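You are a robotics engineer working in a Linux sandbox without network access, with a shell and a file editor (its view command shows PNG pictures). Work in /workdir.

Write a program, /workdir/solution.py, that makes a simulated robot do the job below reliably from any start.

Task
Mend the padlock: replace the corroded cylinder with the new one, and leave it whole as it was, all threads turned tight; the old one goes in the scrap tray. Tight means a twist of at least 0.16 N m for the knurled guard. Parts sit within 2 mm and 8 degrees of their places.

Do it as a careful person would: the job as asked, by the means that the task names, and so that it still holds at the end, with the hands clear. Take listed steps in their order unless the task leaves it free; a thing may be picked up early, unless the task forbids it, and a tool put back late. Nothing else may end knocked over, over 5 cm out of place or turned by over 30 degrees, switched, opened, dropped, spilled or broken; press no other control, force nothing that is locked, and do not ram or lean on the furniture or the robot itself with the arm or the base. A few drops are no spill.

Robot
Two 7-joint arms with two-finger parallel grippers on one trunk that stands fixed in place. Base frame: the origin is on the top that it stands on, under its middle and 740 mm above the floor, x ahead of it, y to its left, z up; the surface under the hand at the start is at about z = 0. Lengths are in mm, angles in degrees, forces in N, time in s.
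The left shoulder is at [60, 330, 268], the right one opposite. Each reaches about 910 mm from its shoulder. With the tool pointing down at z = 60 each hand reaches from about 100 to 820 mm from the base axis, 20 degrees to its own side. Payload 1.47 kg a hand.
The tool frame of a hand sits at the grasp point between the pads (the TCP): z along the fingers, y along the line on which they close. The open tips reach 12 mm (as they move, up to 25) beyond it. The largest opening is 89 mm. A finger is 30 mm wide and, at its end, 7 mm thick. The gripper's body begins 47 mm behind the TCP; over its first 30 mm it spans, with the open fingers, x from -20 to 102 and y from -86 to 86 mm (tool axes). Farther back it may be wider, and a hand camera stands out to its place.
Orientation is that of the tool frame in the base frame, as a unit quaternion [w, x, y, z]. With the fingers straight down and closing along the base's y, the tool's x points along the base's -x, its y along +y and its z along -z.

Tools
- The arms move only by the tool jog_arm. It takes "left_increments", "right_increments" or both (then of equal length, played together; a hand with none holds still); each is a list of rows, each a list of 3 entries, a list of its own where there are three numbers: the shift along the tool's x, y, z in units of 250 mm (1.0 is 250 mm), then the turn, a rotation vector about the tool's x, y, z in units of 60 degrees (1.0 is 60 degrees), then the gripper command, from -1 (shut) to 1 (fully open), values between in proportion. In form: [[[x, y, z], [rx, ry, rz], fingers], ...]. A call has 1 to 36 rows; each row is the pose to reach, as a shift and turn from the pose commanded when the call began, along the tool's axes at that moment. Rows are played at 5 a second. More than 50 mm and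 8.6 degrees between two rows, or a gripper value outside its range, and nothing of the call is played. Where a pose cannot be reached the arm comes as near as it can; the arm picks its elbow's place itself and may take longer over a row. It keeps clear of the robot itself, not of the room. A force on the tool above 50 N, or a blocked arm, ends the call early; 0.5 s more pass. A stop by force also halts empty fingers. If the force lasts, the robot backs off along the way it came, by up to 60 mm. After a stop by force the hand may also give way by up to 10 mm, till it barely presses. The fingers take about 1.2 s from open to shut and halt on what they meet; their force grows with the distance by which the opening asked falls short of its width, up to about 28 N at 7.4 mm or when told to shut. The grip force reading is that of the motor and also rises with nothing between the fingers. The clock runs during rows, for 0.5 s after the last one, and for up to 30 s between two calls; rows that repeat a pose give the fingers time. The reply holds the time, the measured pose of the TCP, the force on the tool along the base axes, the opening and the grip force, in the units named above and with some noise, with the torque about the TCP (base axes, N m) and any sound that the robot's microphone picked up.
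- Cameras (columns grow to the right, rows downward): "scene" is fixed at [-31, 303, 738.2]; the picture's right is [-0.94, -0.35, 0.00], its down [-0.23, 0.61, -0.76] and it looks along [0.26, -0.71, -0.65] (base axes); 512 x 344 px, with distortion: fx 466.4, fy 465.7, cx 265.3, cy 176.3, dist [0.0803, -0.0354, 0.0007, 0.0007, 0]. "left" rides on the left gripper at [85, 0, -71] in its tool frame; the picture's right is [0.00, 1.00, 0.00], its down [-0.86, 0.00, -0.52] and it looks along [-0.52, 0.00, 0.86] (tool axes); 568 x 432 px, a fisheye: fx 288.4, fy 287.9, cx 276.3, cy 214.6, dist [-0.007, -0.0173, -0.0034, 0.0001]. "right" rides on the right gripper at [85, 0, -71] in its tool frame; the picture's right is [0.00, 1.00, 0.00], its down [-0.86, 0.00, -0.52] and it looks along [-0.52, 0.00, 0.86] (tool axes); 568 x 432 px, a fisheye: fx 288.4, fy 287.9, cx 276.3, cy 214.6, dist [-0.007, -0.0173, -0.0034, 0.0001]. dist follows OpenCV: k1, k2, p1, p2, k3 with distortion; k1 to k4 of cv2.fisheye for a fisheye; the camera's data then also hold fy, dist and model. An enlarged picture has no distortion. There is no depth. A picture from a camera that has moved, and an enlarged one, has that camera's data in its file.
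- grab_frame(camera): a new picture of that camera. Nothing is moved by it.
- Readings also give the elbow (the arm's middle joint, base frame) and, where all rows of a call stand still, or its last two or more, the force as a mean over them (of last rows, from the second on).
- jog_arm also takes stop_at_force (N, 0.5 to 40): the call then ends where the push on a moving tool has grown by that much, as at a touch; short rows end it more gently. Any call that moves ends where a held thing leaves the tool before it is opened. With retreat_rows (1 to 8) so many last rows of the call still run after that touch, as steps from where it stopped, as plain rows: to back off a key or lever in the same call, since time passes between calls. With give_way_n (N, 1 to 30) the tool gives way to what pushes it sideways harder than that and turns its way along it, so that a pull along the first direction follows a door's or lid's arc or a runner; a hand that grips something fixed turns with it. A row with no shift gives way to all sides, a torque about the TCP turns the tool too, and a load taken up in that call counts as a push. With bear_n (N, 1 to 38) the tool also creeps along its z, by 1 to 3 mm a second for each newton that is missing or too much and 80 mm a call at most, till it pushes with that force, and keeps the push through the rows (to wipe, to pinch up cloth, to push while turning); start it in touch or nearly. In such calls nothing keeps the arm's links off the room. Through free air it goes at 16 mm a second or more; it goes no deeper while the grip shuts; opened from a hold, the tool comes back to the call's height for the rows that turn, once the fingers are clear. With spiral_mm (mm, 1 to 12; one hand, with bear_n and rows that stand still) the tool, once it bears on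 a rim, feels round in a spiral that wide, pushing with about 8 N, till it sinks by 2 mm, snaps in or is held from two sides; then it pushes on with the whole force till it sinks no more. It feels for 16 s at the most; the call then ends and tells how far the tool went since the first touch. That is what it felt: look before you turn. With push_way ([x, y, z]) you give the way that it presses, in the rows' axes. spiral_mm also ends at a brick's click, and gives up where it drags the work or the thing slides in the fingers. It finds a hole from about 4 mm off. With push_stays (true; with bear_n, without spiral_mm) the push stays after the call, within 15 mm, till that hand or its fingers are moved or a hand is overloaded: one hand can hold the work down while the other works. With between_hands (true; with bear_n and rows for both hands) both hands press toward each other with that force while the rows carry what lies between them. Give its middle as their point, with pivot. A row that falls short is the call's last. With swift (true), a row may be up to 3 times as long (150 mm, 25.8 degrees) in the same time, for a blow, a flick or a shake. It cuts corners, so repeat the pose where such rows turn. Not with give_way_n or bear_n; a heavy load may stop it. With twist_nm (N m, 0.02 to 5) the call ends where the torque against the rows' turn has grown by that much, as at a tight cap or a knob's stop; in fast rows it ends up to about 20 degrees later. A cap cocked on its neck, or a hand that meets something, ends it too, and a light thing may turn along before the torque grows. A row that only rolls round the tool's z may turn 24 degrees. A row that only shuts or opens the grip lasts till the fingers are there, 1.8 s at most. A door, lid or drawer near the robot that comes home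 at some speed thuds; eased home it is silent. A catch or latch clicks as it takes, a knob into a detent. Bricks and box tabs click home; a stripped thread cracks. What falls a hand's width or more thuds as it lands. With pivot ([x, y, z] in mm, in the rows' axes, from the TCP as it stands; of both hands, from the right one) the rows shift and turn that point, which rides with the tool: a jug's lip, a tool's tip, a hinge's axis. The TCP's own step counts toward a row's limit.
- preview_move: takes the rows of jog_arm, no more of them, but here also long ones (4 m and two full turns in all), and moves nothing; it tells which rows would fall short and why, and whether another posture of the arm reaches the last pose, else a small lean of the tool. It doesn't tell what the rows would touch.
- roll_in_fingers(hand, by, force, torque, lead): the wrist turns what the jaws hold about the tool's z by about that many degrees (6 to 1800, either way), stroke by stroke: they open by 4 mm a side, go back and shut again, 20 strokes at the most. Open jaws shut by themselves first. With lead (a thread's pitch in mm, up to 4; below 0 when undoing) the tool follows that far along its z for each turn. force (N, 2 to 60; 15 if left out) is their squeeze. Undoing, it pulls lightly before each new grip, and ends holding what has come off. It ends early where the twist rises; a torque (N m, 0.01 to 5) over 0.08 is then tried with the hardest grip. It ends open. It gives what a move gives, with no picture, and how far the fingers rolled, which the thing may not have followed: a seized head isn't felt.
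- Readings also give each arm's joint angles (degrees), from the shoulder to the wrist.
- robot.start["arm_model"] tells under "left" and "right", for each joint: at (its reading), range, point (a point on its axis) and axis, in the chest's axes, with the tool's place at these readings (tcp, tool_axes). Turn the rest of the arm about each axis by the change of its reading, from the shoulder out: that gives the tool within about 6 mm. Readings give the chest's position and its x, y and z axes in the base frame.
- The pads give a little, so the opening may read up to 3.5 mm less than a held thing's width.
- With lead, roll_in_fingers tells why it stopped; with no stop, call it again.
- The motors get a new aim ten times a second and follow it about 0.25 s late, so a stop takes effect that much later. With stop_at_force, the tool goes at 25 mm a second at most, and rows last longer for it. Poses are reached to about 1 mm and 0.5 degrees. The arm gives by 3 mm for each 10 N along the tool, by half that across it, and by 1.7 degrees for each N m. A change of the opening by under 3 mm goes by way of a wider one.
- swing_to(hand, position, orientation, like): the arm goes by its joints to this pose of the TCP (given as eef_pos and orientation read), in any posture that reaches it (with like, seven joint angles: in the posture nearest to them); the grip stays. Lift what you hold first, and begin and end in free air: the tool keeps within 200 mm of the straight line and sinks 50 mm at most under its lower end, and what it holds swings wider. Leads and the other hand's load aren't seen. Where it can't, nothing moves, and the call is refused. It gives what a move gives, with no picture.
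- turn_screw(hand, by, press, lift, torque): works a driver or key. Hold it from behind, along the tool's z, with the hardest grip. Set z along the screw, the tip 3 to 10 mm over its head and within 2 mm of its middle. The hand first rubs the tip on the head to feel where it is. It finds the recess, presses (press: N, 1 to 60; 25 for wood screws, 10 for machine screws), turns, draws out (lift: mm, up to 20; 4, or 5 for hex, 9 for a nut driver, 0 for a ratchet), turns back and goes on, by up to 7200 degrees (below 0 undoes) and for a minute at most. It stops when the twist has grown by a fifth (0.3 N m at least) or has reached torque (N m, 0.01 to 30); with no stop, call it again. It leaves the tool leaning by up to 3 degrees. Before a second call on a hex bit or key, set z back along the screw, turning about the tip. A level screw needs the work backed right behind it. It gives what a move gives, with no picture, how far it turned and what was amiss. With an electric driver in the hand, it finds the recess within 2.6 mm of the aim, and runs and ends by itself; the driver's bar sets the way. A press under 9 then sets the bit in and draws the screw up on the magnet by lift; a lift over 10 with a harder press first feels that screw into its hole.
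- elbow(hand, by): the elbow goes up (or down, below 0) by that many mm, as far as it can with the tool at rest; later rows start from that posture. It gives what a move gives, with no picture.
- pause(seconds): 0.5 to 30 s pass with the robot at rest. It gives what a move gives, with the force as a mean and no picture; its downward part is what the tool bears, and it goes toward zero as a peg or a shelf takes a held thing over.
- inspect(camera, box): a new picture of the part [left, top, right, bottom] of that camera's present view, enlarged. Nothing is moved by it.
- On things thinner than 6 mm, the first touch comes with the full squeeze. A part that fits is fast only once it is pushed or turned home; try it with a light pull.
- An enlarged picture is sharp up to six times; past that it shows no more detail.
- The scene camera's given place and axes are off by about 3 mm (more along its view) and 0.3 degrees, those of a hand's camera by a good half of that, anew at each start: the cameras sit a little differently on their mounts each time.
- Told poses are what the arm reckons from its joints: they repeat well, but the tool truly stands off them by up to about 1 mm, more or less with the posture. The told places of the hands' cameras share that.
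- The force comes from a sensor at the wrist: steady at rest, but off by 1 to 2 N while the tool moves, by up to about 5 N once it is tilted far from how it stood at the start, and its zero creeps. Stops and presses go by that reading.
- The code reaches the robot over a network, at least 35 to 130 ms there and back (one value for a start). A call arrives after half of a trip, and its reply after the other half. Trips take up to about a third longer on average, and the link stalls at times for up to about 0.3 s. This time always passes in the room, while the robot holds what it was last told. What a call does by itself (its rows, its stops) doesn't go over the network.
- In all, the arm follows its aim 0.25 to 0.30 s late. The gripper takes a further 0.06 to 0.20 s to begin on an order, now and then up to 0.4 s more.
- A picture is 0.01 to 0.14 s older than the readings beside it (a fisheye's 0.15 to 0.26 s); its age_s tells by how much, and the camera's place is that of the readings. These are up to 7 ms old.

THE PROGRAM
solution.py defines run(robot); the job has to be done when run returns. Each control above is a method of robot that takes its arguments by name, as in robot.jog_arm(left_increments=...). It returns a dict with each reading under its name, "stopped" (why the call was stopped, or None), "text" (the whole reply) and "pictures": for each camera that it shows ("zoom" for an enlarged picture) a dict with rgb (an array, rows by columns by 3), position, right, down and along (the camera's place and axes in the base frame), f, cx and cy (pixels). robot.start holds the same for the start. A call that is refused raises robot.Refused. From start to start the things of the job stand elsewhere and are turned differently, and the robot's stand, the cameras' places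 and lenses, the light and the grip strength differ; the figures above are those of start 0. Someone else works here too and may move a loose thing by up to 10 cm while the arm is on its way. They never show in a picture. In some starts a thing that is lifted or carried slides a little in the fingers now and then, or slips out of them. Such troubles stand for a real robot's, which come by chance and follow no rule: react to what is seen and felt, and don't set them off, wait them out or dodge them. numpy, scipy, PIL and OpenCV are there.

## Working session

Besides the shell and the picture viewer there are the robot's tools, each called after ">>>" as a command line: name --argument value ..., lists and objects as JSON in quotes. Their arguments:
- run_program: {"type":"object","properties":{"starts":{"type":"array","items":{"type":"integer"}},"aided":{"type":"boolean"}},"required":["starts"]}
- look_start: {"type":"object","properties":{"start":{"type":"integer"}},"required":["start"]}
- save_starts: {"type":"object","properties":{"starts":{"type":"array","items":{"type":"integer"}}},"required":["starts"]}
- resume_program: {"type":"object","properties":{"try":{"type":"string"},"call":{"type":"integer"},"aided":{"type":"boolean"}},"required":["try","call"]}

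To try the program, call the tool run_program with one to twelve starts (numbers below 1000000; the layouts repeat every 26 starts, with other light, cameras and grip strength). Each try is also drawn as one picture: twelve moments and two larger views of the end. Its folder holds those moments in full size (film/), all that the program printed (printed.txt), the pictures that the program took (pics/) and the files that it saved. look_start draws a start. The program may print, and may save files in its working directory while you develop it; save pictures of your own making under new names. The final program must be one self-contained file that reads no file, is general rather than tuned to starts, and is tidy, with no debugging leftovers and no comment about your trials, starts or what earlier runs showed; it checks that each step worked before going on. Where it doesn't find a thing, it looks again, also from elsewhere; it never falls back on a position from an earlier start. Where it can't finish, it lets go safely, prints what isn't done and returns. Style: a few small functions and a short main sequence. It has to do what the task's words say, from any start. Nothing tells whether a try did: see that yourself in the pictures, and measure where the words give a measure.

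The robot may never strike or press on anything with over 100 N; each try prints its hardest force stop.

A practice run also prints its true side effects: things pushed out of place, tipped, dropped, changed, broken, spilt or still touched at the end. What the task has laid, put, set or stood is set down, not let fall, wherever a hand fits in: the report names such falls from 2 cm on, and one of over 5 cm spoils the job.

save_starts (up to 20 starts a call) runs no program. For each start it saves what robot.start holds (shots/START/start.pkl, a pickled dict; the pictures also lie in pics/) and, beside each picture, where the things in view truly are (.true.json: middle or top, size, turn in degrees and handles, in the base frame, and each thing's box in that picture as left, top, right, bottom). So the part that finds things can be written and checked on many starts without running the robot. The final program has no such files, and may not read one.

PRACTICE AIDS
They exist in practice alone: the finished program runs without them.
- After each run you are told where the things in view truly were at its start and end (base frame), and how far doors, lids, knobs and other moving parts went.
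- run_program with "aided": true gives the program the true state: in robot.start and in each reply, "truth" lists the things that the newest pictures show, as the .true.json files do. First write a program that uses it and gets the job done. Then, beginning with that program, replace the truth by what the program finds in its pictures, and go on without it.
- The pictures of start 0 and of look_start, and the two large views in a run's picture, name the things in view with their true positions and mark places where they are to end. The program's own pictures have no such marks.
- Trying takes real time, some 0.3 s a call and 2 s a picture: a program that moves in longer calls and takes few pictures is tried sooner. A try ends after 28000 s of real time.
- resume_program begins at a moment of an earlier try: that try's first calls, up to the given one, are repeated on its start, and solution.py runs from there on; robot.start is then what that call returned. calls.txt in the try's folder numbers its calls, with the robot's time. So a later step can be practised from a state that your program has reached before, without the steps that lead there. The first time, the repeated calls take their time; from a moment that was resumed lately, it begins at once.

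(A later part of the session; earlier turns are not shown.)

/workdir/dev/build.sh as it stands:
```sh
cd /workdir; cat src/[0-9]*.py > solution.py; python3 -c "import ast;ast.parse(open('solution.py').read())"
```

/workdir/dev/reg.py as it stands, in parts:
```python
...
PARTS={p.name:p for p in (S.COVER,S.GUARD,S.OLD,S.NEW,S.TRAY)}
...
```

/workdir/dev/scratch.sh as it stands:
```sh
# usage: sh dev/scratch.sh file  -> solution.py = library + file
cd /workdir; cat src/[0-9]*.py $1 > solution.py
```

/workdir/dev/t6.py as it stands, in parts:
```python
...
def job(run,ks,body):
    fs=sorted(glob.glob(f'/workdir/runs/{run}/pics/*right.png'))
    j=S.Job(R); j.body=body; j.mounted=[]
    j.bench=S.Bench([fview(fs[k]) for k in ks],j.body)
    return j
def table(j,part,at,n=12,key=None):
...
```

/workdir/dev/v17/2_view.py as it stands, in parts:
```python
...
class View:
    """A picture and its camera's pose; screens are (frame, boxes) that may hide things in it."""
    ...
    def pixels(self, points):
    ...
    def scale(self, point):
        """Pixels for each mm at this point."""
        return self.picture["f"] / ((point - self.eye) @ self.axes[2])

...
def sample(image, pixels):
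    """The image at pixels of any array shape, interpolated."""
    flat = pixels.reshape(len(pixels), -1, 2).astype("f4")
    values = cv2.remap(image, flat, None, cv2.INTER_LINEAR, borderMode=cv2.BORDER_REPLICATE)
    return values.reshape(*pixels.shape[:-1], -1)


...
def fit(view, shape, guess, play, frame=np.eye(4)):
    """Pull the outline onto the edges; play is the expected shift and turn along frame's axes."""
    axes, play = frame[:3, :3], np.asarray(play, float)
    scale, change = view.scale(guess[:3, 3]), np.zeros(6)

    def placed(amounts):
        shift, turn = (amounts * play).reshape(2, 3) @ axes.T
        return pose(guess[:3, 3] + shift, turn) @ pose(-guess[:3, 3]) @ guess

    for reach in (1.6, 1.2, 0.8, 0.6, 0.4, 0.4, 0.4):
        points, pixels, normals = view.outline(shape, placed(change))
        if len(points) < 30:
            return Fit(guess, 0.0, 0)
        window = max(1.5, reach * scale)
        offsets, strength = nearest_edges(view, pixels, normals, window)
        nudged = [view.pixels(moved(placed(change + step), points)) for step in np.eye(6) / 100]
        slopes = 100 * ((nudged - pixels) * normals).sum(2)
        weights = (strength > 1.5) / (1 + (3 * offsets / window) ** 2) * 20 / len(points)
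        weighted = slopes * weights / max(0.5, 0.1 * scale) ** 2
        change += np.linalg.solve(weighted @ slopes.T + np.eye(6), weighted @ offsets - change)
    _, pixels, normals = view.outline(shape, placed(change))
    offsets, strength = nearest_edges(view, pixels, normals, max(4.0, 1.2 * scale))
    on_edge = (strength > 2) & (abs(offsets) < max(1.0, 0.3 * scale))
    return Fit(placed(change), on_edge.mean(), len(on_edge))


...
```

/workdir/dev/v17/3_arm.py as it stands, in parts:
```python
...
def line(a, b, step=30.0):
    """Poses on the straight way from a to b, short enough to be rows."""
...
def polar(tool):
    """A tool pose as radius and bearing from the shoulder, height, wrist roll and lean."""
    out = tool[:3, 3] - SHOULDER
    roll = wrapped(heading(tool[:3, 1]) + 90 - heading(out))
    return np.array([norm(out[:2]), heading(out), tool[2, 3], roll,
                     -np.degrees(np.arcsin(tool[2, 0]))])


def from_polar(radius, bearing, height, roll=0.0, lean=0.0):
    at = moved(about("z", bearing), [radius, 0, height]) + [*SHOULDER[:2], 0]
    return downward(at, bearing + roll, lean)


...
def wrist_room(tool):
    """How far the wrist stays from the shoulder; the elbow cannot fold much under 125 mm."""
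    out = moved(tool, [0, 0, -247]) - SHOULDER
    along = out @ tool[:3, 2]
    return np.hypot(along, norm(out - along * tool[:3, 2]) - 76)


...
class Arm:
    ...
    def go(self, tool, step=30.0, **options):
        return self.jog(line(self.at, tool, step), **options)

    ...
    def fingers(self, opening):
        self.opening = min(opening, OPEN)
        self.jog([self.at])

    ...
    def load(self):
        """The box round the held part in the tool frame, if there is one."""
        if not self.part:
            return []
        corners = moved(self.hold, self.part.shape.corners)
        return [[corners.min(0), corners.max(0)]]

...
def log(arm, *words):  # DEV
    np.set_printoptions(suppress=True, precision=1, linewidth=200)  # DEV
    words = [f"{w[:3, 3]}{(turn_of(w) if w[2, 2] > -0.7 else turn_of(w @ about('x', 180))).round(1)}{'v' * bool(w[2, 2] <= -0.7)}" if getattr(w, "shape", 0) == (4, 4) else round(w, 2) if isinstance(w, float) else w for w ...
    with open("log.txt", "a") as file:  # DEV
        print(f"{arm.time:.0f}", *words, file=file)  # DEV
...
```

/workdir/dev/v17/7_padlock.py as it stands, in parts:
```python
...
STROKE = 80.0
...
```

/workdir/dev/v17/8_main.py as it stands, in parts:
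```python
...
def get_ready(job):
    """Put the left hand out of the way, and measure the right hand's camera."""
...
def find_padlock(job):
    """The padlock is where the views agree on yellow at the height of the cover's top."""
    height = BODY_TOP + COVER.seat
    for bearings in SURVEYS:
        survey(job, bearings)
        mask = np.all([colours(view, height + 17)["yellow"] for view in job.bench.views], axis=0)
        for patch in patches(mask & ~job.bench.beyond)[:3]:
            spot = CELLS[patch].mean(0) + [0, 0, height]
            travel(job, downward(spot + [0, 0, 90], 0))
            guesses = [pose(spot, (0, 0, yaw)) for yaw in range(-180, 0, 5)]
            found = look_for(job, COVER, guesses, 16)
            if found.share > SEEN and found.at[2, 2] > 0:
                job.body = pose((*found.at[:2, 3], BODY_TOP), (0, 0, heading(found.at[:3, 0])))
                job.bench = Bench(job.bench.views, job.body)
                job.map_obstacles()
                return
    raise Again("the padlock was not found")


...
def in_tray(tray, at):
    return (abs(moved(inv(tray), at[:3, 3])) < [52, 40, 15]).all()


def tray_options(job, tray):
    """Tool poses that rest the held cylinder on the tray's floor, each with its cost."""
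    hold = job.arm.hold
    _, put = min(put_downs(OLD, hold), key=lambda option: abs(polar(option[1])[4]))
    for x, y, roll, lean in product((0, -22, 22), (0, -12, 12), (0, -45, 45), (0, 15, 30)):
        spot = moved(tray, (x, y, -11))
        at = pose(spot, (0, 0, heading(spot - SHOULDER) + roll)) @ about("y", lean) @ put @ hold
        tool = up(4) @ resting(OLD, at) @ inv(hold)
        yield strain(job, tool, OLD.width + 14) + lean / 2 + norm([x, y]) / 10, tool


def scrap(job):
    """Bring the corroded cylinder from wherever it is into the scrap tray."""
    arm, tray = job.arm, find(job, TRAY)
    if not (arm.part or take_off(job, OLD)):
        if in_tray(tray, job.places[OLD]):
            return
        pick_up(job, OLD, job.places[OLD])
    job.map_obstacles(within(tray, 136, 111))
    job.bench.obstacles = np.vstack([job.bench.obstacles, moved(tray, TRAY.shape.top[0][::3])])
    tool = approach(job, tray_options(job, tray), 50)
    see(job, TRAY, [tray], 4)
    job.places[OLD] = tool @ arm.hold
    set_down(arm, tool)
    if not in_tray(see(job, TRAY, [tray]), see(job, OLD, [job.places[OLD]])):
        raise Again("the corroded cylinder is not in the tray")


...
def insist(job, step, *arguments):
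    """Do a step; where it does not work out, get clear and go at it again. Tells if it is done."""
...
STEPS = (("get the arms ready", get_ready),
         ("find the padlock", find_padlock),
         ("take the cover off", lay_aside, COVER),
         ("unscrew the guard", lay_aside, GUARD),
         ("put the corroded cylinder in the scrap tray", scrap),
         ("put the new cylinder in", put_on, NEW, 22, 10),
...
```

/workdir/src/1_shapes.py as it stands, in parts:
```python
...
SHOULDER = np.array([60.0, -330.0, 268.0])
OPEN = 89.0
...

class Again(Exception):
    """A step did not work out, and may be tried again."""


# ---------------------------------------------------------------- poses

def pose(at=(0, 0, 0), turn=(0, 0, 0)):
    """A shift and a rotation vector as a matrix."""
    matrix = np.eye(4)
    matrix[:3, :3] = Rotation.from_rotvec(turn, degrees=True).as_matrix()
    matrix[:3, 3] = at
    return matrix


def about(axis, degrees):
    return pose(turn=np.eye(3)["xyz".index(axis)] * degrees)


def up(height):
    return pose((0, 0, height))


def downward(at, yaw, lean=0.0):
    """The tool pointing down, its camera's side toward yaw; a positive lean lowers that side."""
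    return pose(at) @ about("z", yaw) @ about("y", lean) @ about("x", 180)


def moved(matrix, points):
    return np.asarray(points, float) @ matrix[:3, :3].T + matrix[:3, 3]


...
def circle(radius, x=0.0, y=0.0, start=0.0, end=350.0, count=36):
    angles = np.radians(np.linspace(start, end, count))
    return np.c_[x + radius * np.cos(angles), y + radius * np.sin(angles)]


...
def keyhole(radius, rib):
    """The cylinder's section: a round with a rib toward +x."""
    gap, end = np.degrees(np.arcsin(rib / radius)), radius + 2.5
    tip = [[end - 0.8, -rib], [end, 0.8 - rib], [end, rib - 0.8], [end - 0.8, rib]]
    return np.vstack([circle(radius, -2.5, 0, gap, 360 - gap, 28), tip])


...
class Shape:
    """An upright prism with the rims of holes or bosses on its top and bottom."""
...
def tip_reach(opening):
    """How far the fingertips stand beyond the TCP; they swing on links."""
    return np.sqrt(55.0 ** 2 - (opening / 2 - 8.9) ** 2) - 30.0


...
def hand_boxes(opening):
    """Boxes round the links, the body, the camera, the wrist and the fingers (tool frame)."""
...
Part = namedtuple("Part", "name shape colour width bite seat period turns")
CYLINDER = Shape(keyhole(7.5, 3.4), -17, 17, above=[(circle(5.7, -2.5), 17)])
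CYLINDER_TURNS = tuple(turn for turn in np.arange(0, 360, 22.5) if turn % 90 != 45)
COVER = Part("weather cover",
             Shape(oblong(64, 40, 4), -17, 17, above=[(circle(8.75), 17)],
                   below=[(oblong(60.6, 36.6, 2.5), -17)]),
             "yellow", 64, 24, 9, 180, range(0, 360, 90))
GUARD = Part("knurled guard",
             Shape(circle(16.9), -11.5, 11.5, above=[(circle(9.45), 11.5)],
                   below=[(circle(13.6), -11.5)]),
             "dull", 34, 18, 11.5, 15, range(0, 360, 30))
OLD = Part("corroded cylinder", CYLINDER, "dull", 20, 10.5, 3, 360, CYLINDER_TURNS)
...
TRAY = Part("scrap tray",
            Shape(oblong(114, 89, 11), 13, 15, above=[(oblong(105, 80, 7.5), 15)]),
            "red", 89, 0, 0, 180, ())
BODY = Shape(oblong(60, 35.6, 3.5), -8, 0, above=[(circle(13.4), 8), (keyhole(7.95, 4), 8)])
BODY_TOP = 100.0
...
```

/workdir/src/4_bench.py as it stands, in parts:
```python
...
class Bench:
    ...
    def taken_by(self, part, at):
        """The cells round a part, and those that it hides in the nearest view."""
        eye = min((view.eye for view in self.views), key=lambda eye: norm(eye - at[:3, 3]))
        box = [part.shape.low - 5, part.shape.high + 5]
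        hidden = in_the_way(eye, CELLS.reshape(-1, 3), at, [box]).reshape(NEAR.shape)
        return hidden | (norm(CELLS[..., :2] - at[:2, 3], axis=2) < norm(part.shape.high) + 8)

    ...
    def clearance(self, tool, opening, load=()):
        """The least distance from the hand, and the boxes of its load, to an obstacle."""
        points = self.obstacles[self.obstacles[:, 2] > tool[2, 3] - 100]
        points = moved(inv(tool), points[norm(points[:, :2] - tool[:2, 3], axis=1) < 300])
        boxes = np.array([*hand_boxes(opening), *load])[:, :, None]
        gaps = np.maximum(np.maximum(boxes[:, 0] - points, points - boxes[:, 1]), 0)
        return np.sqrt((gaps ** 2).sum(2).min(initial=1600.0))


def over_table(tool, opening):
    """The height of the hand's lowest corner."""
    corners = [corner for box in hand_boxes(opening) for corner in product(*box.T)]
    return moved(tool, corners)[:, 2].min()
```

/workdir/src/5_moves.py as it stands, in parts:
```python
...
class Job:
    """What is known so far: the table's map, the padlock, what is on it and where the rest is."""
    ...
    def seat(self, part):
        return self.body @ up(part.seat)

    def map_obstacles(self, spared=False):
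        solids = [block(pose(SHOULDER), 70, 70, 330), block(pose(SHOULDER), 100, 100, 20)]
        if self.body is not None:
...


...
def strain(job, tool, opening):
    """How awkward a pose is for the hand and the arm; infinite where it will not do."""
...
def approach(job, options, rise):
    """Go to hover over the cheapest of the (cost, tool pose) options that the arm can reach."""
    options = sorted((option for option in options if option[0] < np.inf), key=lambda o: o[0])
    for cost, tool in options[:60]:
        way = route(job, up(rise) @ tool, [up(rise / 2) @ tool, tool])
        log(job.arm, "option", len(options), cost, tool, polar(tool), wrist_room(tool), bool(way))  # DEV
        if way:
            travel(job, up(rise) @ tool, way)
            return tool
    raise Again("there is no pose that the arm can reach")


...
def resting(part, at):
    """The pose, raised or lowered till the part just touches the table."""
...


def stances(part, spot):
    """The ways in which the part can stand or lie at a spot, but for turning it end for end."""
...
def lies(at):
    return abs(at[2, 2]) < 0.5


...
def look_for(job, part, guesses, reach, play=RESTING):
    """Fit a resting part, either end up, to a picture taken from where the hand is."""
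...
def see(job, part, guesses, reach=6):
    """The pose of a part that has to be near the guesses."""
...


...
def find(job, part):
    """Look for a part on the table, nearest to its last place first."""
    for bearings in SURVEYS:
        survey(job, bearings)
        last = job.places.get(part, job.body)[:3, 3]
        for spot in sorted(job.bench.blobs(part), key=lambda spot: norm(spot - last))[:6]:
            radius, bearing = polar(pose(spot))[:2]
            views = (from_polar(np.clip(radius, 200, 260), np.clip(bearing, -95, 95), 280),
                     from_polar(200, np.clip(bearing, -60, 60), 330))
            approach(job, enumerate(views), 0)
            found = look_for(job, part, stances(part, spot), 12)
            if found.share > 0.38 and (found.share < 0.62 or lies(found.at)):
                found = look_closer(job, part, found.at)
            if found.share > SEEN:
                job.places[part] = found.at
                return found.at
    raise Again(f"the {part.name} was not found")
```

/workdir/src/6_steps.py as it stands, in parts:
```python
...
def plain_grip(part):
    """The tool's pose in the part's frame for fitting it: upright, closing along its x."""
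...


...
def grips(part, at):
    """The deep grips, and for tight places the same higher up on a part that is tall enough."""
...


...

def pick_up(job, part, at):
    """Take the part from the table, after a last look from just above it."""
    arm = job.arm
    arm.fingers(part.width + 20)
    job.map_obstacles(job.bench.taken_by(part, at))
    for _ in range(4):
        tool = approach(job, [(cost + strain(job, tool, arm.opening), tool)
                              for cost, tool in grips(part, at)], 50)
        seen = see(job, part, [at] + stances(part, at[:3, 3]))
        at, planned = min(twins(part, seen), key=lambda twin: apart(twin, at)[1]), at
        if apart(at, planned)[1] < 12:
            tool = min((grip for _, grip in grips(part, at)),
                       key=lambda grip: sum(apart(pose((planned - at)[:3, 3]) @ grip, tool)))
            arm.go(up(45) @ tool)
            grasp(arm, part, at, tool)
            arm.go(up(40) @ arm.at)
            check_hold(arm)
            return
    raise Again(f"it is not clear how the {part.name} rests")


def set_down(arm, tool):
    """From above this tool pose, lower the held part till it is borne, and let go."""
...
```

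View /workdir/dev/a.png

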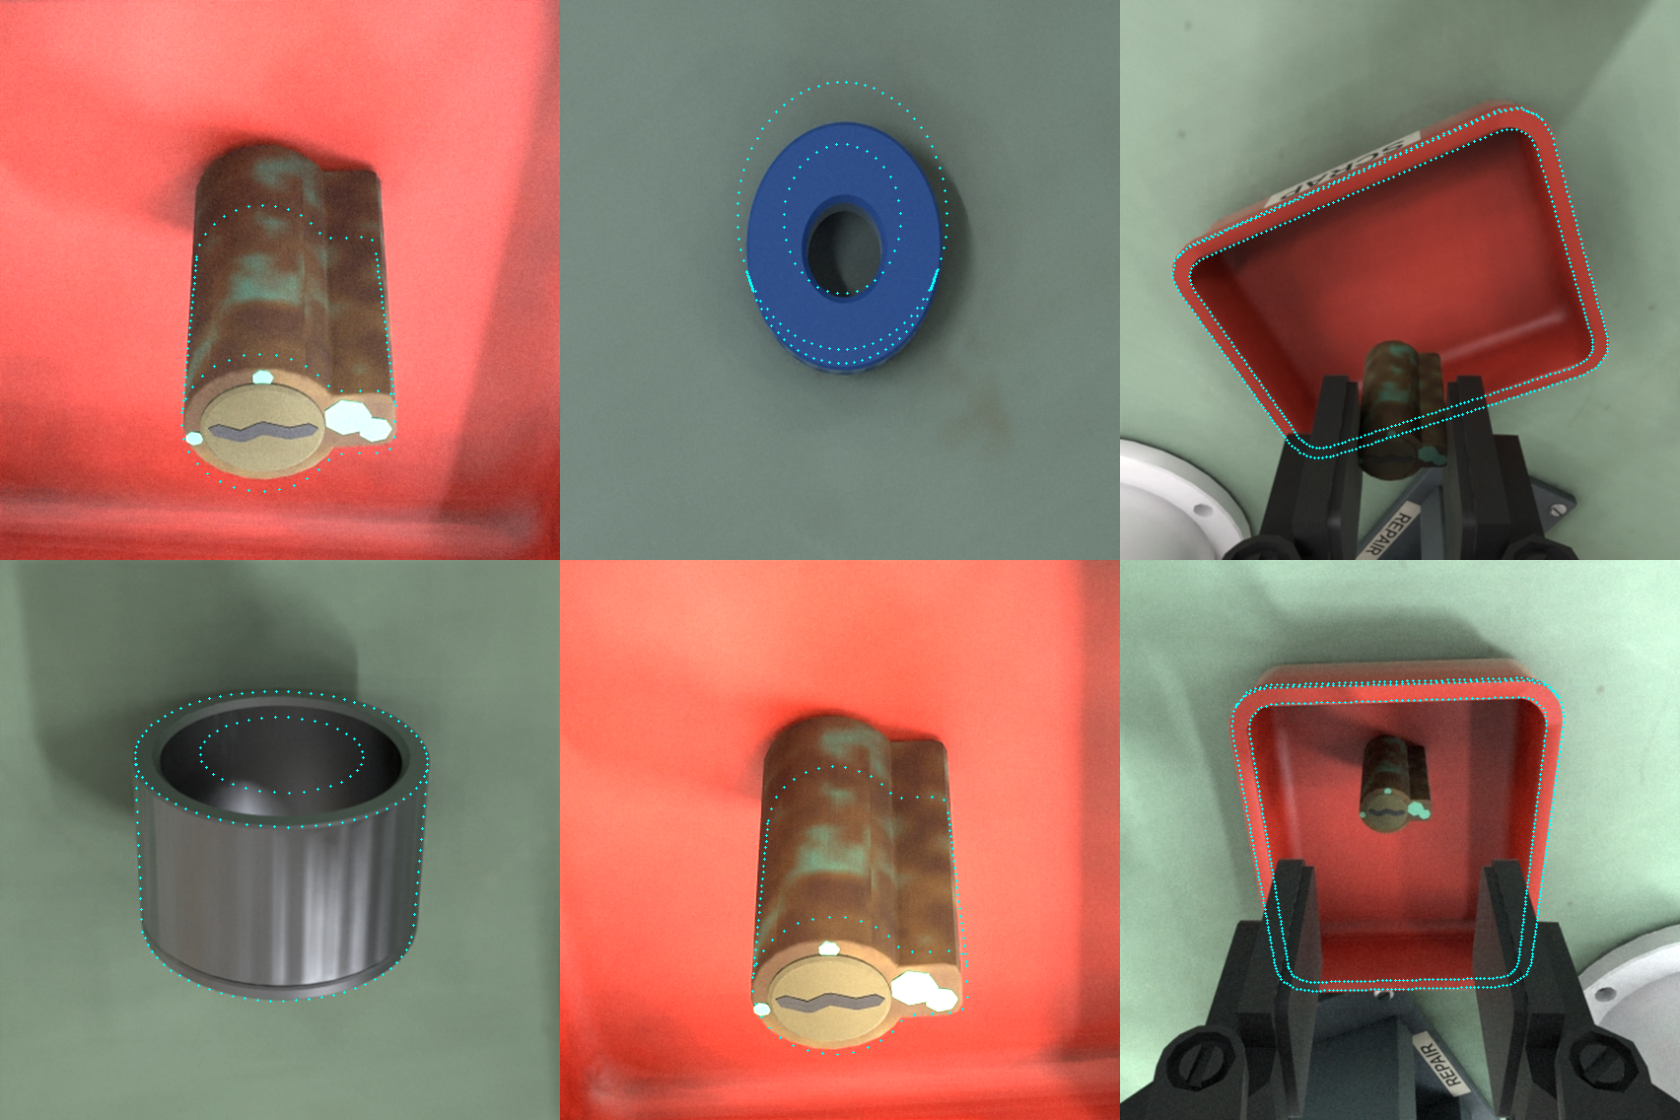

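```bash
cd /workdir && python3 - <<'E'
p='src/2_view.py'; s=open(p).read()
s=s.replace("on_edge = (strength > 2) & (abs(offsets) < max(1.0, 0.3 * scale))","on_edge = (strength > 3.5) & (abs(offsets) < max(1.0, 0.45 * scale))")
open(p,'w').write(s)
E
sh dev/build.sh; cd dev; cat > t15.py <<'E'
from reg import *
D=pickle.load(open('set.pkl','rb'))
V=[(d,S.View(d['pic'],d['cam'],d['screens'])) for d in D if d['kind']=='see' and not d['bad'] and 'tray' not in d['part'] and (d['run'],d['tm']) not in (('018_start9',572),('020_start13',581))]
def ev(name,sh):
    res=[]
    for d,view in V:
        if name not in d['part']: continue
        at=d['at']
        if d['run']=='020_start13' and 'guard' in d['part']:
            if d['tm'] in(507,514,522): at=at@S.about('x',180) if at[2,2]>0 else at
            elif d['tm'] in (586,594,598,608):
                if (at[:3,2]@[0,1,0])<0: at=at@S.about('x',180)
        elif at[2,2]<-.5: at=at@S.about('x',180)
        play=S.RESTING if at[2,3]<50 else S.SEATED
        a=S.fit(view,sh,at,play); b=S.fit(view,sh,a.at@S.about('x',180),play)
        res.append((a.dots*(a.share-.35)-b.dots*(b.share-.35),a.share,b.share,d['run'][2:]+':'+str(d['tm']),a.at[:3,3]-at[:3,3]))
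    print(' margin',[(round(r[0]),round(r[1],2),round(r[2],2),r[3]) for r in sorted(res,key=lambda r:r[0])[:7]])
    print(' share',[(round(r[1],2),r[3]) for r in sorted(res,key=lambda r:r[1])[:5]],'shift',np.mean([r[4] for r in res],0).round(2),np.std([r[4] for r in res],0).round(2))
np.set_printoptions(precision=2)
for ro,rt,rb in ((16.9,9.45,13.6),(16.7,9.3,14.4),(16.7,9.3,13.9),(16.7,9.3,13.5),(16.6,9.2,14.4),(16.7,9.45,14.4)):
    print(ro,rt,rb); ev('guard',S.Shape(S.circle(ro),-11.5,11.5,above=[(S.circle(rt),11.5)],below=[(S.circle(rb),-11.5)]))
for n in ('cover','corroded','new'):
    print(n); ev(n,[p for k,p in PARTS.items() if n in k][0].shape)
E
python3 t15.py | sed 's/np.float64//g'
```

```text
16.9 9.45 13.6
 margin [(15, (0.66), (0.49), '0_start4:452'), (20, (0.7), (0.66), '0_start13:586'), (25, (0.66), (0.49), '0_start14:501'), (25, (0.74), (0.68), '0_start13:507'), (26, (0.79), (0.72), '0_start13:598'), (28, (0.78), (0.57), '0_start7:99'), (28, (0.81), (0.75), '0_start13:514')]
 share [((0.66), '0_start4:452'), ((0.66), '0_start14:501'), ((0.7), '0_start13:586'), ((0.71), '0_start14:488'), ((0.72), '0_start11:466')] shift [ 0.03 -0.    0.05] [0.33 0.29 0.3 ]
16.7 9.3 14.4
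 margin [(11, (0.68), (0.68), '0_start13:522'), (16, (0.65), (0.48), '0_start4:452'), (17, (0.73), (0.58), '0_start1:475'), (20, (0.73), (0.56), '8_start9:581'), (23, (0.65), (0.58), '0_start13:586'), (23, (0.77), (0.58), '0_start17:469'), (25, (0.74), (0.55), '0_start14:488')]
 share [((0.65), '0_start13:586'), ((0.65), '0_start4:452'), ((0.66), '0_start13:594'), ((0.68), '0_start13:522'), ((0.69), '0_start14:501')] shift [0.21 0.03 0.49] [0.46 0.42 0.47]
16.7 9.3 13.9
 margin [(2, (0.68), (0.74), '0_start13:514'), (14, (0.72), (0.71), '0_start13:507'), (16, (0.65), (0.48), '0_start4:452'), (16, (0.73), (0.58), '0_start1:475'), (18, (0.74), (0.71), '0_start13:598'), (19, (0.73), (0.57), '8_start9:581'), (25, (0.74), (0.55), '0_start14:488')]
 share [((0.65), '0_start4:452'), ((0.67), '0_start13:594'), ((0.68), '0_start13:514'), ((0.69), '0_start13:586'), ((0.69), '0_start14:501')] shift [0.22 0.05 0.48] [0.46 0.42 0.47]
16.7 9.3 13.5
 margin [(13, (0.73), (0.74), '0_start13:507'), (16, (0.73), (0.58), '0_start1:475'), (16, (0.58), (0.53), '0_start13:586'), (18, (0.65), (0.46), '0_start4:452'), (21, (0.78), (0.76), '0_start13:514'), (21, (0.73), (0.56), '8_start9:581'), (24, (0.69), (0.51), '0_start14:501')]
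 share [((0.58), '0_start13:586'), ((0.65), '0_start4:452'), ((0.68), '0_start13:594'), ((0.69), '0_start14:501'), ((0.69), '0_start16:391')] shift [0.21 0.05 0.5 ] [0.46 0.4  0.46]
16.6 9.2 14.4
 margin [(-3, (0.59), (0.65), '0_start13:522'), (9, (0.69), (0.71), '0_start13:514'), (17, (0.7), (0.56), '0_start1:475'), (17, (0.72), (0.7), '0_start13:507'), (18, (0.71), (0.56), '8_start19:530'), (20, (0.72), (0.5), '0_start4:452'), (20, (0.68), (0.52), '0_start14:501')]
 share [((0.58), '0_start16:391'), ((0.59), '0_start13:522'), ((0.6), '0_start13:586'), ((0.66), '0_start13:594'), ((0.68), '0_start14:501')] shift [0.32 0.04 0.71] [0.51 0.48 0.48]
16.7 9.45 14.4
 margin [(10, (0.71), (0.6), '8_start9:581'), (12, (0.68), (0.68), '0_start13:522'), (19, (0.65), (0.6), '0_start13:586'), (21, (0.75), (0.51), '0_start4:452'), (22, (0.65), (0.5), '0_start14:501'), (23, (0.76), (0.58), '0_start17:469'), (25, (0.78), (0.58), '0_start1:103')]
 share [((0.65), '0_start13:586'), ((0.65), '0_start14:501'), ((0.66), '0_start13:594'), ((0.68), '0_start13:522'), ((0.71), '0_start17:461')] shift [0.17 0.02 0.39] [0.45 0.41 0.52]
cover
 margin [(11, (0.92), (0.73), '8_start9:44'), (13, (0.92), (0.73), '0_start16:45'), (22, (0.96), (0.73), '0_start16:677'), (27, (0.97), (0.72), '8_start9:874'), (40, (1.0), (0.69), '0_start13:938'), (45, (0.92), (0.64), '0_start15:44'), (46, (0.91), (0.62), '0_start24:738')]
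 share [((0.86), '0_start10:695'), ((0.89), '0_start1:722'), ((0.9), '0_start2:690'), ((0.9), '0_start17:730'), ((0.91), '0_start24:738')] shift [ 0.01 -0.07 -0.08] [0.25 0.32 0.22]
corroded
 margin [(-5, (0.57), (0.69), '0_start16:304'), (13, (0.59), (0.54), '8_start9:306'), (13, (0.89), (0.95), '0_start17:305'), (15, (0.84), (0.88), '8_start8:279'), (15, (0.86), (0.91), '0_start4:266'), (16, (0.91), (0.94), '8_start8:308'), (16, (0.93), (0.97), '0_start1:318')]
 share [((0.57), '0_start16:304'), ((0.59), '8_start9:306'), ((0.84), '8_start8:279'), ((0.84), '0_start17:274'), ((0.85), '8_start11:280')] shift [ 0.08 -0.06  0.11] [0.26 0.3  0.13]
new
 margin [(-7, (0.97), (0.86), '0_start15:592'), (-5, (0.97), (0.85), '0_start15:480'), (-5, (0.96), (0.84), '0_start15:423'), (-4, (0.99), (0.86), '0_start15:508'), (-3, (0.97), (0.84), '0_start15:564'), (-3, (0.99), (0.85), '0_start15:536'), (3, (0.83), (0.97), '0_start17:331')]
 share [((0.8), '0_start15:457'), ((0.82), '0_start14:351'), ((0.83), '0_start10:378'), ((0.83), '0_start17:331'), ((0.84), '0_start11:393')] shift [ 0.03 -0.17 -0.01] [0.36 0.47 0.14]
```

```bash
cd /workdir/dev && cat > t16.py <<'E'
from reg import *
D=pickle.load(open('set.pkl','rb'))
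ims=[];res=[]
for d in D:
    if d['kind']=='see' and 'new' in d['part'] and d['at'][2,2]>.9:
        view=S.View(d['pic'],d['cam'],d['screens']); sh=S.CYLINDER; at=d['at']
        play=S.RESTING if at[2,3]<50 else S.SEATED
        a=S.fit(view,sh,at,play); b=S.fit(view,sh,a.at@S.about('x',180),play)
        res.append((round(a.dots*(a.share-.35)-b.dots*(b.share-.35)),d['run'],d['tm'],round(view.scale(at[:3,3]),1),view,a.at))
res.sort(key=lambda r:r[0]); print([r[:4] for r in res[:14]],[r[0] for r in res])
def top(view,at):
    g=np.mgrid[-11:11:220j,-11:11:220j]; P=S.moved(at,np.dstack([g[1],g[0],np.full(g[0].shape,17)]))
    return np.clip(S.sample(view.picture['rgb'].astype('f4'),view.pixels(P))*1.5,0,255).astype('u1')
ims=[top(*r[4:]) for r in res[:6]]+[top(*r[4:]) for r in res[-6:]]
Image.fromarray(np.vstack([np.hstack(ims[:6]),np.hstack(ims[6:])])).save('a.png')
E
python3 t16.py | sed 's/np.float64//g'
```

```text
[(3, '020_start17', 331, (10.2)), (4, '020_start24', 354, (10.1)), (6, '018_start9', 419, (10.1)), (7, '020_start2', 335, (10.2)), (10, '020_start1', 409, (10.2)), (10, '020_start10', 378, (5.6)), (10, '020_start2', 389, (10.2)), (10, '020_start4', 327, (10.2)), (11, '018_start19', 354, (5.5)), (11, '018_start8', 382, (5.1)), (12, '018_start19', 363, (10.1)), (12, '020_start10', 324, (10.2)), (12, '020_start13', 405, (10.3)), (13, '020_start10', 386, (10.3))] [3, 4, 6, 7, 10, 10, 10, 10, 11, 11, 12, 12, 12, 13, 13, 13, 13, 13, 13, 14, 14, 14, 14, 15, 15, 15, 15, 15, 15, 15, 15, 15, 16, 16, 17, 17, 17, 17, 17, 17, 17, 17, 17, 17, 18, 18, 18, 18, 18, 18, 18, 18, 18, 18, 18, 18, 18, 18, 19, 19, 19, 19, 19, 19, 19, 20, 20, 20, 20, 20, 20, 20, 21, 21, 21, 21, 21, 21, 21, 22, 22, 22, 22, 22, 23]
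```

View /workdir/dev/a.png

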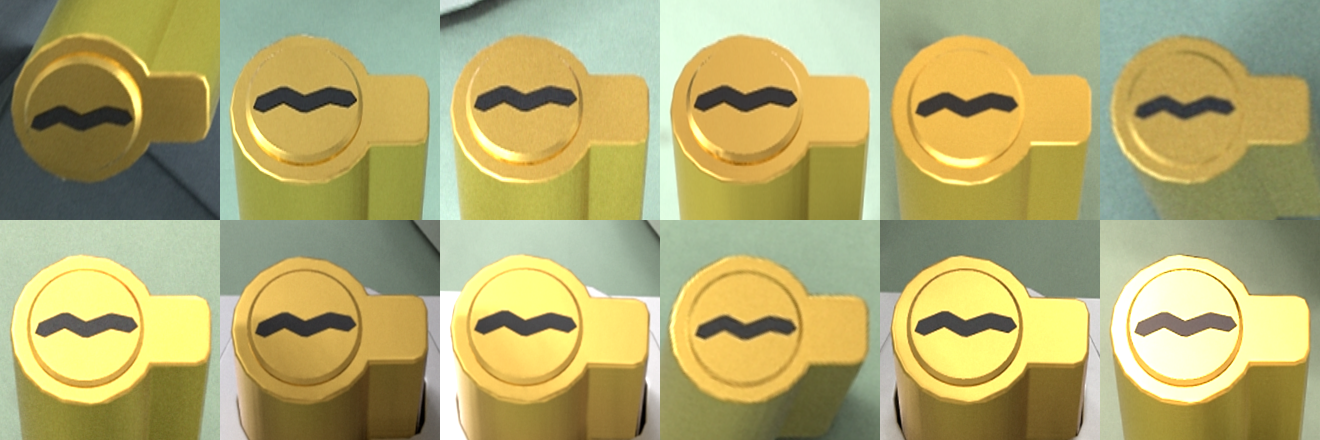

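```bash
cd /workdir/dev && cat >> t16.py <<'E'
for z in (17,17.4,17.8,18.2):
    g=np.mgrid[-3:3:121j,-9:4:261j]; acc=[]
    for r in res:
        view,at=r[4:]
        P=S.moved(at,np.dstack([g[1],g[0],np.full(g[0].shape,z)]))
        im=S.sample(view.picture['rgb'].astype('f4'),view.pixels(P))[...,0]; acc.append(im<0.6*np.median(im))
    m=np.mean(acc,0); print(z,(m*(1-m)).sum().round())
    if z==17.8:
        for c in range(0,261,10):
            ys=g[0][:,0][m[:,c]>.5]
            if len(ys): print(f"x {g[1][0,c]:.1f}: {ys.min():.2f} {ys.max():.2f}",end=' | ')
        print()
E
python3 t16.py | tail -5
```

```text
17 2013.0
17.4 1351.0
17.8 864.0
x -7.0: -0.20 1.00 | x -6.5: -0.45 1.10 | x -6.0: -0.65 0.90 | x -5.5: -0.90 0.65 | x -5.0: -1.10 0.45 | x -4.5: -1.20 0.30 | x -4.0: -1.05 0.55 | x -3.5: -0.80 0.80 | x -3.0: -0.55 1.05 | x -2.5: -0.35 1.15 | x -2.0: -0.50 1.05 | x -1.5: -0.65 0.90 | x -1.0: -0.85 0.70 | x -0.5: -1.00 0.50 | x 0.0: -1.15 0.35 | x 0.5: -1.05 0.45 | x 1.0: -0.95 0.55 | x 1.5: -0.85 0.65 | x 2.0: -0.70 0.60 | x 2.5: -0.10 0.20 | 
18.2 1277.0
```

```bash
cd /workdir && python3 - <<'E'
def sub(p,a,b):
    s=open(p).read(); assert s.count(a)==1,(p,a,s.count(a)); open(p,'w').write(s.replace(a,b))
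sub('src/1_shapes.py','''CYLINDER = Shape(keyhole(7.5, 3.4), -17, 17, above=[(circle(5.7, -2.5), 17)])''',
'''KEYWAY = np.array([[-7, 0.45], [-4.6, -0.45], [-2.5, 0.45], [0, -0.4], [2.2, 0]])
CYLINDER = Shape(keyhole(7.5, 3.4), -17, 17,
                 above=[(circle(5.7, -2.5), 17),
                        (np.r_[KEYWAY + [0, 0.77], KEYWAY[::-1] - [0, 0.77]], 17.8)])''')
sub('src/1_shapes.py','''class Again(Exception):
    """A step did not work out, and may be tried again."""
''','''class Again(Exception):
    """A step did not work out, and may be tried again."""


class OutOfReach(Again):
    """The arm can take up none of the poses that would do."""
''')
sub('src/5_moves.py','raise Again("there is no pose that the arm can reach")','raise OutOfReach("there is no pose that the arm can reach")')
sub('src/5_moves.py','''            views = (from_polar(np.clip(radius, 200, 260), np.clip(bearing, -95, 95), 280),
                     from_polar(200, np.clip(bearing, -60, 60), 330))
            approach(job, enumerate(views), 0)
            found = look_for(job, part, stances(part, spot), 12)
            if found.share > 0.38 and (found.share < 0.62 or lies(found.at)):''','''            views = [from_polar(max(200, radius - back), np.clip(bearing, -limit, limit), 280)
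                     for limit in (95, 60) for back in (30, 100, radius)]
            approach(job, enumerate(views), 0)
            found = look_for(job, part, stances(part, spot), 14)
            if found.share > 0.35 and (found.share < 0.68 or lies(found.at)):''')
sub('src/8_main.py','found = look_for(job, COVER, guesses, 16)','found = look_for(job, COVER, guesses, 26)')
sub('src/8_main.py','''    job.places[OLD] = tool @ arm.hold
    set_down(arm, tool)
    if not in_tray(see(job, TRAY, [tray]), see(job, OLD, [job.places[OLD]])):''','''    job.places[OLD] = tool @ arm.hold
    set_down(arm, tool)
    guesses = [up(TRAY_FLOOR) @ at for at in stances(OLD, job.places[OLD][:3, 3])]
    if not in_tray(see(job, TRAY, [tray]), see(job, OLD, guesses, 10)):''')
sub('src/8_main.py','''        spot = moved(tray, (x, y, -11))
''','''        spot = moved(tray, (x, y, 0))
''')
sub('src/8_main.py','tool = up(4) @ resting(OLD, at) @ inv(hold)','tool = up(TRAY_FLOOR) @ resting(OLD, at) @ inv(hold)')
sub('src/1_shapes.py','''BODY = Shape(''','''TRAY_FLOOR = 4.0
BODY = Shape(''')
# clearance as a free function
sub('src/4_bench.py','''        points = moved(inv(tool), points[norm(points[:, :2] - tool[:2, 3], axis=1) < 300])
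        boxes = np.array([*hand_boxes(opening), *load])[:, :, None]
        gaps = np.maximum(np.maximum(boxes[:, 0] - points, points - boxes[:, 1]), 0)
        return np.sqrt((gaps ** 2).sum(2).min(initial=1600.0))
''','''        points = points[norm(points[:, :2] - tool[:2, 3], axis=1) < 300]
        return gap_to(points, tool, [*hand_boxes(opening), *load])


def gap_to(points, frame, boxes):
    """The least distance, up to 40 mm, from the points to boxes that are given in frame."""
    points, boxes = moved(inv(frame), points), np.array(boxes)[:, :, None]
    gaps = np.maximum(np.maximum(boxes[:, 0] - points, points - boxes[:, 1]), 0)
    return np.sqrt((gaps ** 2).sum(2).min(initial=1600.0))
''')
sub('src/6_steps.py','''def pick_up(job, part, at):''','''def pushes(job, part, at):
    """Pairs of tool poses from which and to which the shut fingertips push a part into the open,
    each with its cost."""
    corners, others = moved(at, part.shape.corners), job.bench.obstacles[:, :2]
    for way, roll, lean in product(range(0, 360, 30), range(-180, 180, 30), (0, 20, 35, -45)):
        step = moved(about("z", way), [1, 0, 0])
        tool = downward(at[:3, 3], polar(at)[1] + roll, lean)
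        tool = up(3 - over_table(tool, 0)) @ tool
        tool = pose(at[:3, 3] * [1, 1, 0] - moved(tool, [0, 0, tip_reach(0)]) * [1, 1, 0]) @ tool
        while gap_to(corners, tool, hand_boxes(0)) < 5:
            tool = pose(-4 * step) @ tool
        half, goal = (at[:2, 3] + length * step[:2] for length in (20, 45))
        room = sum(min(70, norm(others - spot, axis=1).min()) for spot in (half, goal))
        cost = max(0, 210 - norm(goal - SHOULDER[:2])) / 2 - room / 2 + strain(job, tool, 0)
        if cost < np.inf:
            end = pose(52 * step) @ tool
            yield cost + strain(job, end, 0), tool, end


def nudge(job, part, at):
    """Push a part that no grip can get at toward more open table."""
    arm, options = job.arm, list(pushes(job, part, at))
    arm.fingers(0)
    start = approach(job, [option[:2] for option in options], 50)
    if arm.go(start, 5, stop_at_force=5):
        arm.go(next(end for _, tool, end in options if tool is start), 3, stop_at_force=5)
        arm.go(line(arm.at, start, 4)[0])
    log(arm, "nudged", start, arm.at, arm.stopped)  # DEV
    arm.go(up(50) @ arm.at)


def pick_up(job, part, at):''')
sub('src/6_steps.py','''        tool = approach(job, [(cost + strain(job, tool, arm.opening), tool)
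                              for cost, tool in grips(part, at)], 50)
''','''        try:
            tool = approach(job, [(cost + strain(job, tool, arm.opening), tool)
                                  for cost, tool in grips(part, at)], 50)
        except OutOfReach:
            nudge(job, part, at)
            raise
''')
E
sh dev/build.sh; cd dev; python3 t15.py | sed 's/np.float64//g' | tail -6; python3 t16.py | head -1 | sed 's/np.float64//g'; cat > t17.py <<'E'
from t6 import *
import time
fs=sorted(glob.glob('/workdir/runs/020_start15/pics/*right.png'))
n=len(fs)
j=job('020_start15',(n-3,n-2,n-1),S.pose((197.8,-360,100),(0,0,-90)))
at=S.pose((208.5,-278,6.5),(70.3,-89.5,-109.4))
j.map_obstacles(j.bench.taken_by(S.NEW,at))
t=time.time(); o=sorted(S.pushes(j,S.NEW,at),key=lambda o:o[0]); print(time.time()-t,len(o))
for c,a,b in o[:12]: print(round(c,1),a[:3,3],(b-a)[:3,3],S.polar(a),round(S.wrist_room(a)),round(j.bench.clearance(a,0),1))
E
python3 t17.py
```

```text
corroded
 margin [(-2, (0.56), (0.68), '0_start16:304'), (22, (0.6), (0.51), '8_start9:306'), (23, (0.9), (0.95), '0_start17:305'), (24, (0.84), (0.88), '8_start11:280'), (25, (0.84), (0.86), '0_start17:274'), (25, (0.85), (0.88), '8_start8:279'), (26, (0.91), (0.94), '8_start8:308')]
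 share [((0.56), '0_start16:304'), ((0.6), '8_start9:306'), ((0.84), '8_start11:280'), ((0.84), '0_start17:274'), ((0.85), '8_start8:279')] shift [ 0.07 -0.08  0.11] [0.26 0.3  0.13]
new
 margin [(-12, (0.97), (0.84), '0_start15:592'), (-11, (0.96), (0.83), '0_start15:423'), (-10, (0.97), (0.83), '0_start15:480'), (-8, (0.97), (0.81), '0_start15:564'), (-8, (0.99), (0.83), '0_start15:508'), (-7, (0.99), (0.82), '0_start15:536'), (13, (0.86), (1.0), '0_start24:354')]
 share [((0.77), '0_start14:351'), ((0.8), '0_start15:457'), ((0.84), '0_start10:378'), ((0.85), '0_start17:331'), ((0.86), '0_start11:393')] shift [ 0.04 -0.16 -0.  ] [0.37 0.48 0.14]
[(13, '020_start24', 354, (10.1)), (14, '020_start17', 331, (10.2)), (16, '018_start9', 419, (10.1)), (16, '020_start2', 335, (10.2)), (19, '020_start14', 351, (5.6)), (20, '020_start1', 409, (10.2)), (20, '020_start10', 378, (5.6)), (20, '020_start4', 327, (10.2)), (22, '018_start19', 354, (5.5)), (22, '020_start11', 339, (10.1)), (23, '020_start10', 324, (10.2)), (23, '020_start10', 386, (10.3)), (23, '020_start13', 405, (10.3)), (23, '020_start17', 384, (5.5))] [13, 14, 16, 16, 19, 20, 20, 20, 22, 22, 23, 23, 23, 23, 24, 24, 24, 24, 24, 24, 24, 24, 24, 25, 25, 25, 25, 26, 26, 26, 26, 26, 26, 26, 27, 27, 27, 27, 27, 27, 28, 28, 28, 28, 28, 28, 28, 28, 29, 29, 29, 29, 29, 29, 29, 29, 29, 29, 30, 30, 30, 30, 30, 30, 30, 30, 30, 30, 30, 30, 30, 30, 30, 30, 31, 31, 31, 31, 31, 31, 31, 31, 32, 32, 33]
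4.431496858596802 105
-35.6 [ 213.9 -271.7   30.9] [ 0. 52.  0.] [164.6  20.7  30.9  28.6  20. ] 171 11.9
-30.0 [ 199.1 -285.1   31.5] [26. 45.  0.] [146.2  17.9  31.5  61.4  35. ] 182 6.0
-27.7 [ 193.9 -282.2   31.5] [26. 45.  0.] [142.2  19.7  31.5  89.6  35. ] 132 7.4
-26.9 [ 190.8 -282.6   30.8] [26. 45.  0.] [139.2  19.9  30.8 -90.6 -45. ] 164 6.6
-26.4 [ 179.9 -282.3   31.5] [45. 26.  0.] [129.   21.7  31.5  57.6  35. ] 172 7.7
-26.3 [ 213.9 -271.7   30.9] [26. 45.  0.] [164.6  20.7  30.9  28.6  20. ] 171 11.9
-25.8 [ 175.1 -277.8   30.8] [45. 26.  0.] [126.4  24.4  30.8 -95.1 -45. ] 165 10.0
-25.2 [ 175.1 -264.3   31.5] [52.  0.  0.] [132.5  29.7  31.5  49.6  35. ] 185 18.4
-22.3 [ 180.5 -279.1   30.8] [45. 26.  0.] [ 130.8   22.9   30.8 -123.6  -45. ] 213 9.6
-22.3 [ 171.9 -264.9   31.5] [52.  0.  0.] [129.5  30.2  31.5  79.1  35. ] 142 17.8
-22.2 [ 197.7 -285.4   30.8] [26. 45.  0.] [ 144.7   18.    30.8 -118.7  -45. ] 217 5.5
-21.6 [ 176.2 -280.9   31.5] [45. 26.  0.] [126.2  22.9  31.5  86.4  35. ] 128 8.1
```

```bash
cd /workdir && python3 - <<'E'
def sub(p,a,b):
    s=open(p).read(); assert s.count(a)==1,(p,a,s.count(a)); open(p,'w').write(s.replace(a,b))
sub('src/6_steps.py','''    corners, others = moved(at, part.shape.corners), job.bench.obstacles[:, :2]
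''','''    bulk = moved(at, list(product(*np.linspace(part.shape.low, part.shape.high, 5).T)))
    others = job.bench.obstacles[:, :2]
''')
sub('src/6_steps.py','gap_to(corners, tool, hand_boxes(0)) < 5','gap_to(bulk, tool, hand_boxes(0)) < 4')
E
sh dev/build.sh; cd dev; python3 t17.py; grep -n "left the tool" ../runs/020_start15/calls.txt | cut -c1-200; awk '$1>=304 && $1<=312' ../runs/020_start15/calls.txt | cut -c1-140 | head; head -3 ../runs/020_start15/calls.txt | cut -c1-200;  grep -n " 40[0-9]\.\| 39[89]\." ../runs/020_start15/calls.txt | cut -c1-120 | head -20
```

```text
4.389891624450684 109
-25.2 [ 175.1 -264.3   31.5] [52.  0.  0.] [132.5  29.7  31.5  49.6  35. ] 185 18.4
-24.4 [ 176.4 -284.3   31.5] [45. 26.  0.] [125.1  21.4  31.5  57.9  35. ] 169 6.4
-24.1 [ 171.7 -279.8   30.8] [45. 26.  0.] [122.4  24.2  30.8 -94.9 -45. ] 162 8.8
-22.3 [ 171.9 -264.9   31.5] [52.  0.  0.] [129.5  30.2  31.5  79.1  35. ] 142 17.8
-20.8 [ 170.8 -261.8   30.8] [52.  0.  0.] [ 130.1   31.6   30.8 -102.3  -45. ] 180 21.7
-20.2 [ 172.7 -282.9   31.5] [45. 26.  0.] [122.2  22.7  31.5  86.6  35. ] 125 7.6
-19.8 [ 177.  -281.1   30.8] [45. 26.  0.] [ 126.8   22.7   30.8 -123.4  -45. ] 210 7.9
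-17.9 [ 175.7 -261.1   30.8] [52.  0.  0.] [ 134.6   30.8   30.8 -131.5  -45. ] 226 22.4
-14.4 [ 173.9 -271.7   30.9] [52.  0.  0.] [128.   27.1  30.9  22.2  20. ] 138 12.0
-11.1 [ 174.  -269.8   30.9] [52.  0.  0.] [128.9  27.8  30.9  51.5  20. ] 122 12.7
-1.4 [ 183.4 -248.3   31.5] [ 45. -26.   0.] [148.   33.5  31.5  45.8  35. ] 202 31.6
0.3 [ 175.1 -245.8   30.8] [ 45. -26.   0.] [ 142.6   36.2   30.8 -106.9  -45. ] 196 34.1
304 433.2 s jog_arm
305 433.3 s preview_move
306 437.3 s jog_arm
307 438.4 s pause
308 438.4 s grab_frame
309 438.5 s preview_move
310 441.5 s jog_arm
311 442.6 s pause
312 442.7 s grab_frame
1 0.1 s grab_frame
2 1.5 s swing_to
3 4.1 s swing_to
271:271 398.4 s jog_arm
272:272 399.4 s pause
273:273 399.5 s inspect
274:274 399.9 s preview_move
275:275 403.8 s jog_arm
276:276 404.9 s jog_arm
277:277 405.9 s jog_arm
278:278 406.0 s preview_move
279:279 409.0 s jog_arm
```

```bash
cd /workdir && cat > dev/s2.py <<'E'
def run(robot):
    job, steps = Job(robot), list(STEPS[5:])
    job.arm.fingers(OPEN)
    job.arm.go(up(100) @ job.arm.at)
    get_ready(job)
    job.body, job.mounted = pose((197.8, -360, 100), (0, 0, -90)), []
    job.stroke_ends = [job.seat(GUARD) @ about("z", side * STROKE / 2) @ plain_grip(GUARD) for side in (-1, 1)]
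    steps = steps[:1]
    while steps and insist(job, *steps[0][1:]):
        steps.pop(0)
    insist(job, retreat)
    print("Not done: " + "; ".join(step[0] for step in steps) if steps else "done")
E
sh dev/scratch.sh dev/s2.py
```

```text
(no output)
```

>>> resume_program --try "020_start15" --call 276

```text
start 15: the program ran to its end; ended at 730 s after 253 calls; force stops 0; side effects: none; picture: runs/021_start15/film.png
truly, at the start (base frame, mm): new cylinder middle [145.0, -204.0, 17.0], turned 101.0 degrees; knurled guard middle [198.0, -360.0, 112.0], turned -90.0 degrees; weather cover middle [198.0, -360.0, 109.0], turned -90.0 degrees; corroded cylinder middle [198.0, -360.0, 103.0], turned -90.0 degrees; scrap top [199.0, -533.0, 4.0], turned -57.0 degrees; knurled nut middle [253.0, 5.0, 5.0], turned -90.0 degrees; leaflet middle [447.0, 200.0, 133.0], turned -90.0 degrees; steel collar middle [248.0, 85.0, 4.0], turned -90.0 degrees; scrap tray middle [199.0, -533.0, 15.0], turned -57.0 degrees; leaflet middle [417.0, -359.0, 133.0], turned -87.0 degrees; number dial middle [158.0, 20.0, 4.0], turned 10.0 degrees; number dial middle [158.0, 95.0, 4.0], turned 175.0 degrees; padlock body middle [198.0, -360.0, 58.0], turned -90.0 degrees; number dial middle [83.0, 10.0, 4.0], turned 80.0 degrees
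truly, at the end (base frame, mm): new cylinder middle [198.0, -360.0, 103.0], turned -89.0 degrees; knurled guard middle [300.0, -84.0, 12.0], turned -48.0 degrees; weather cover middle [36.0, -565.0, 17.0], turned 174.0 degrees; corroded cylinder middle [200.0, -534.0, 21.0], turned -145.0 degrees; scrap top [199.0, -533.0, 4.0], turned -57.0 degrees; padlock body middle [198.0, -360.0, 58.0], turned -89.0 degrees; leaflet middle [417.0, -359.0, 133.0], turned -87.0 degrees; leaflet middle [447.0, 200.0, 133.0], turned -90.0 degrees; scrap tray middle [199.0, -533.0, 15.0], turned -57.0 degrees; steel collar middle [248.0, 85.0, 4.0], turned -90.0 degrees; knurled nut middle [253.0, 5.0, 5.0], turned -90.0 degrees; dial lock body middle [248.0, 377.0, 58.0], turned -90.0 degrees
Trouble: there is no pose that the arm can reach.
Trouble: there is no pose that the arm can reach.
done
```

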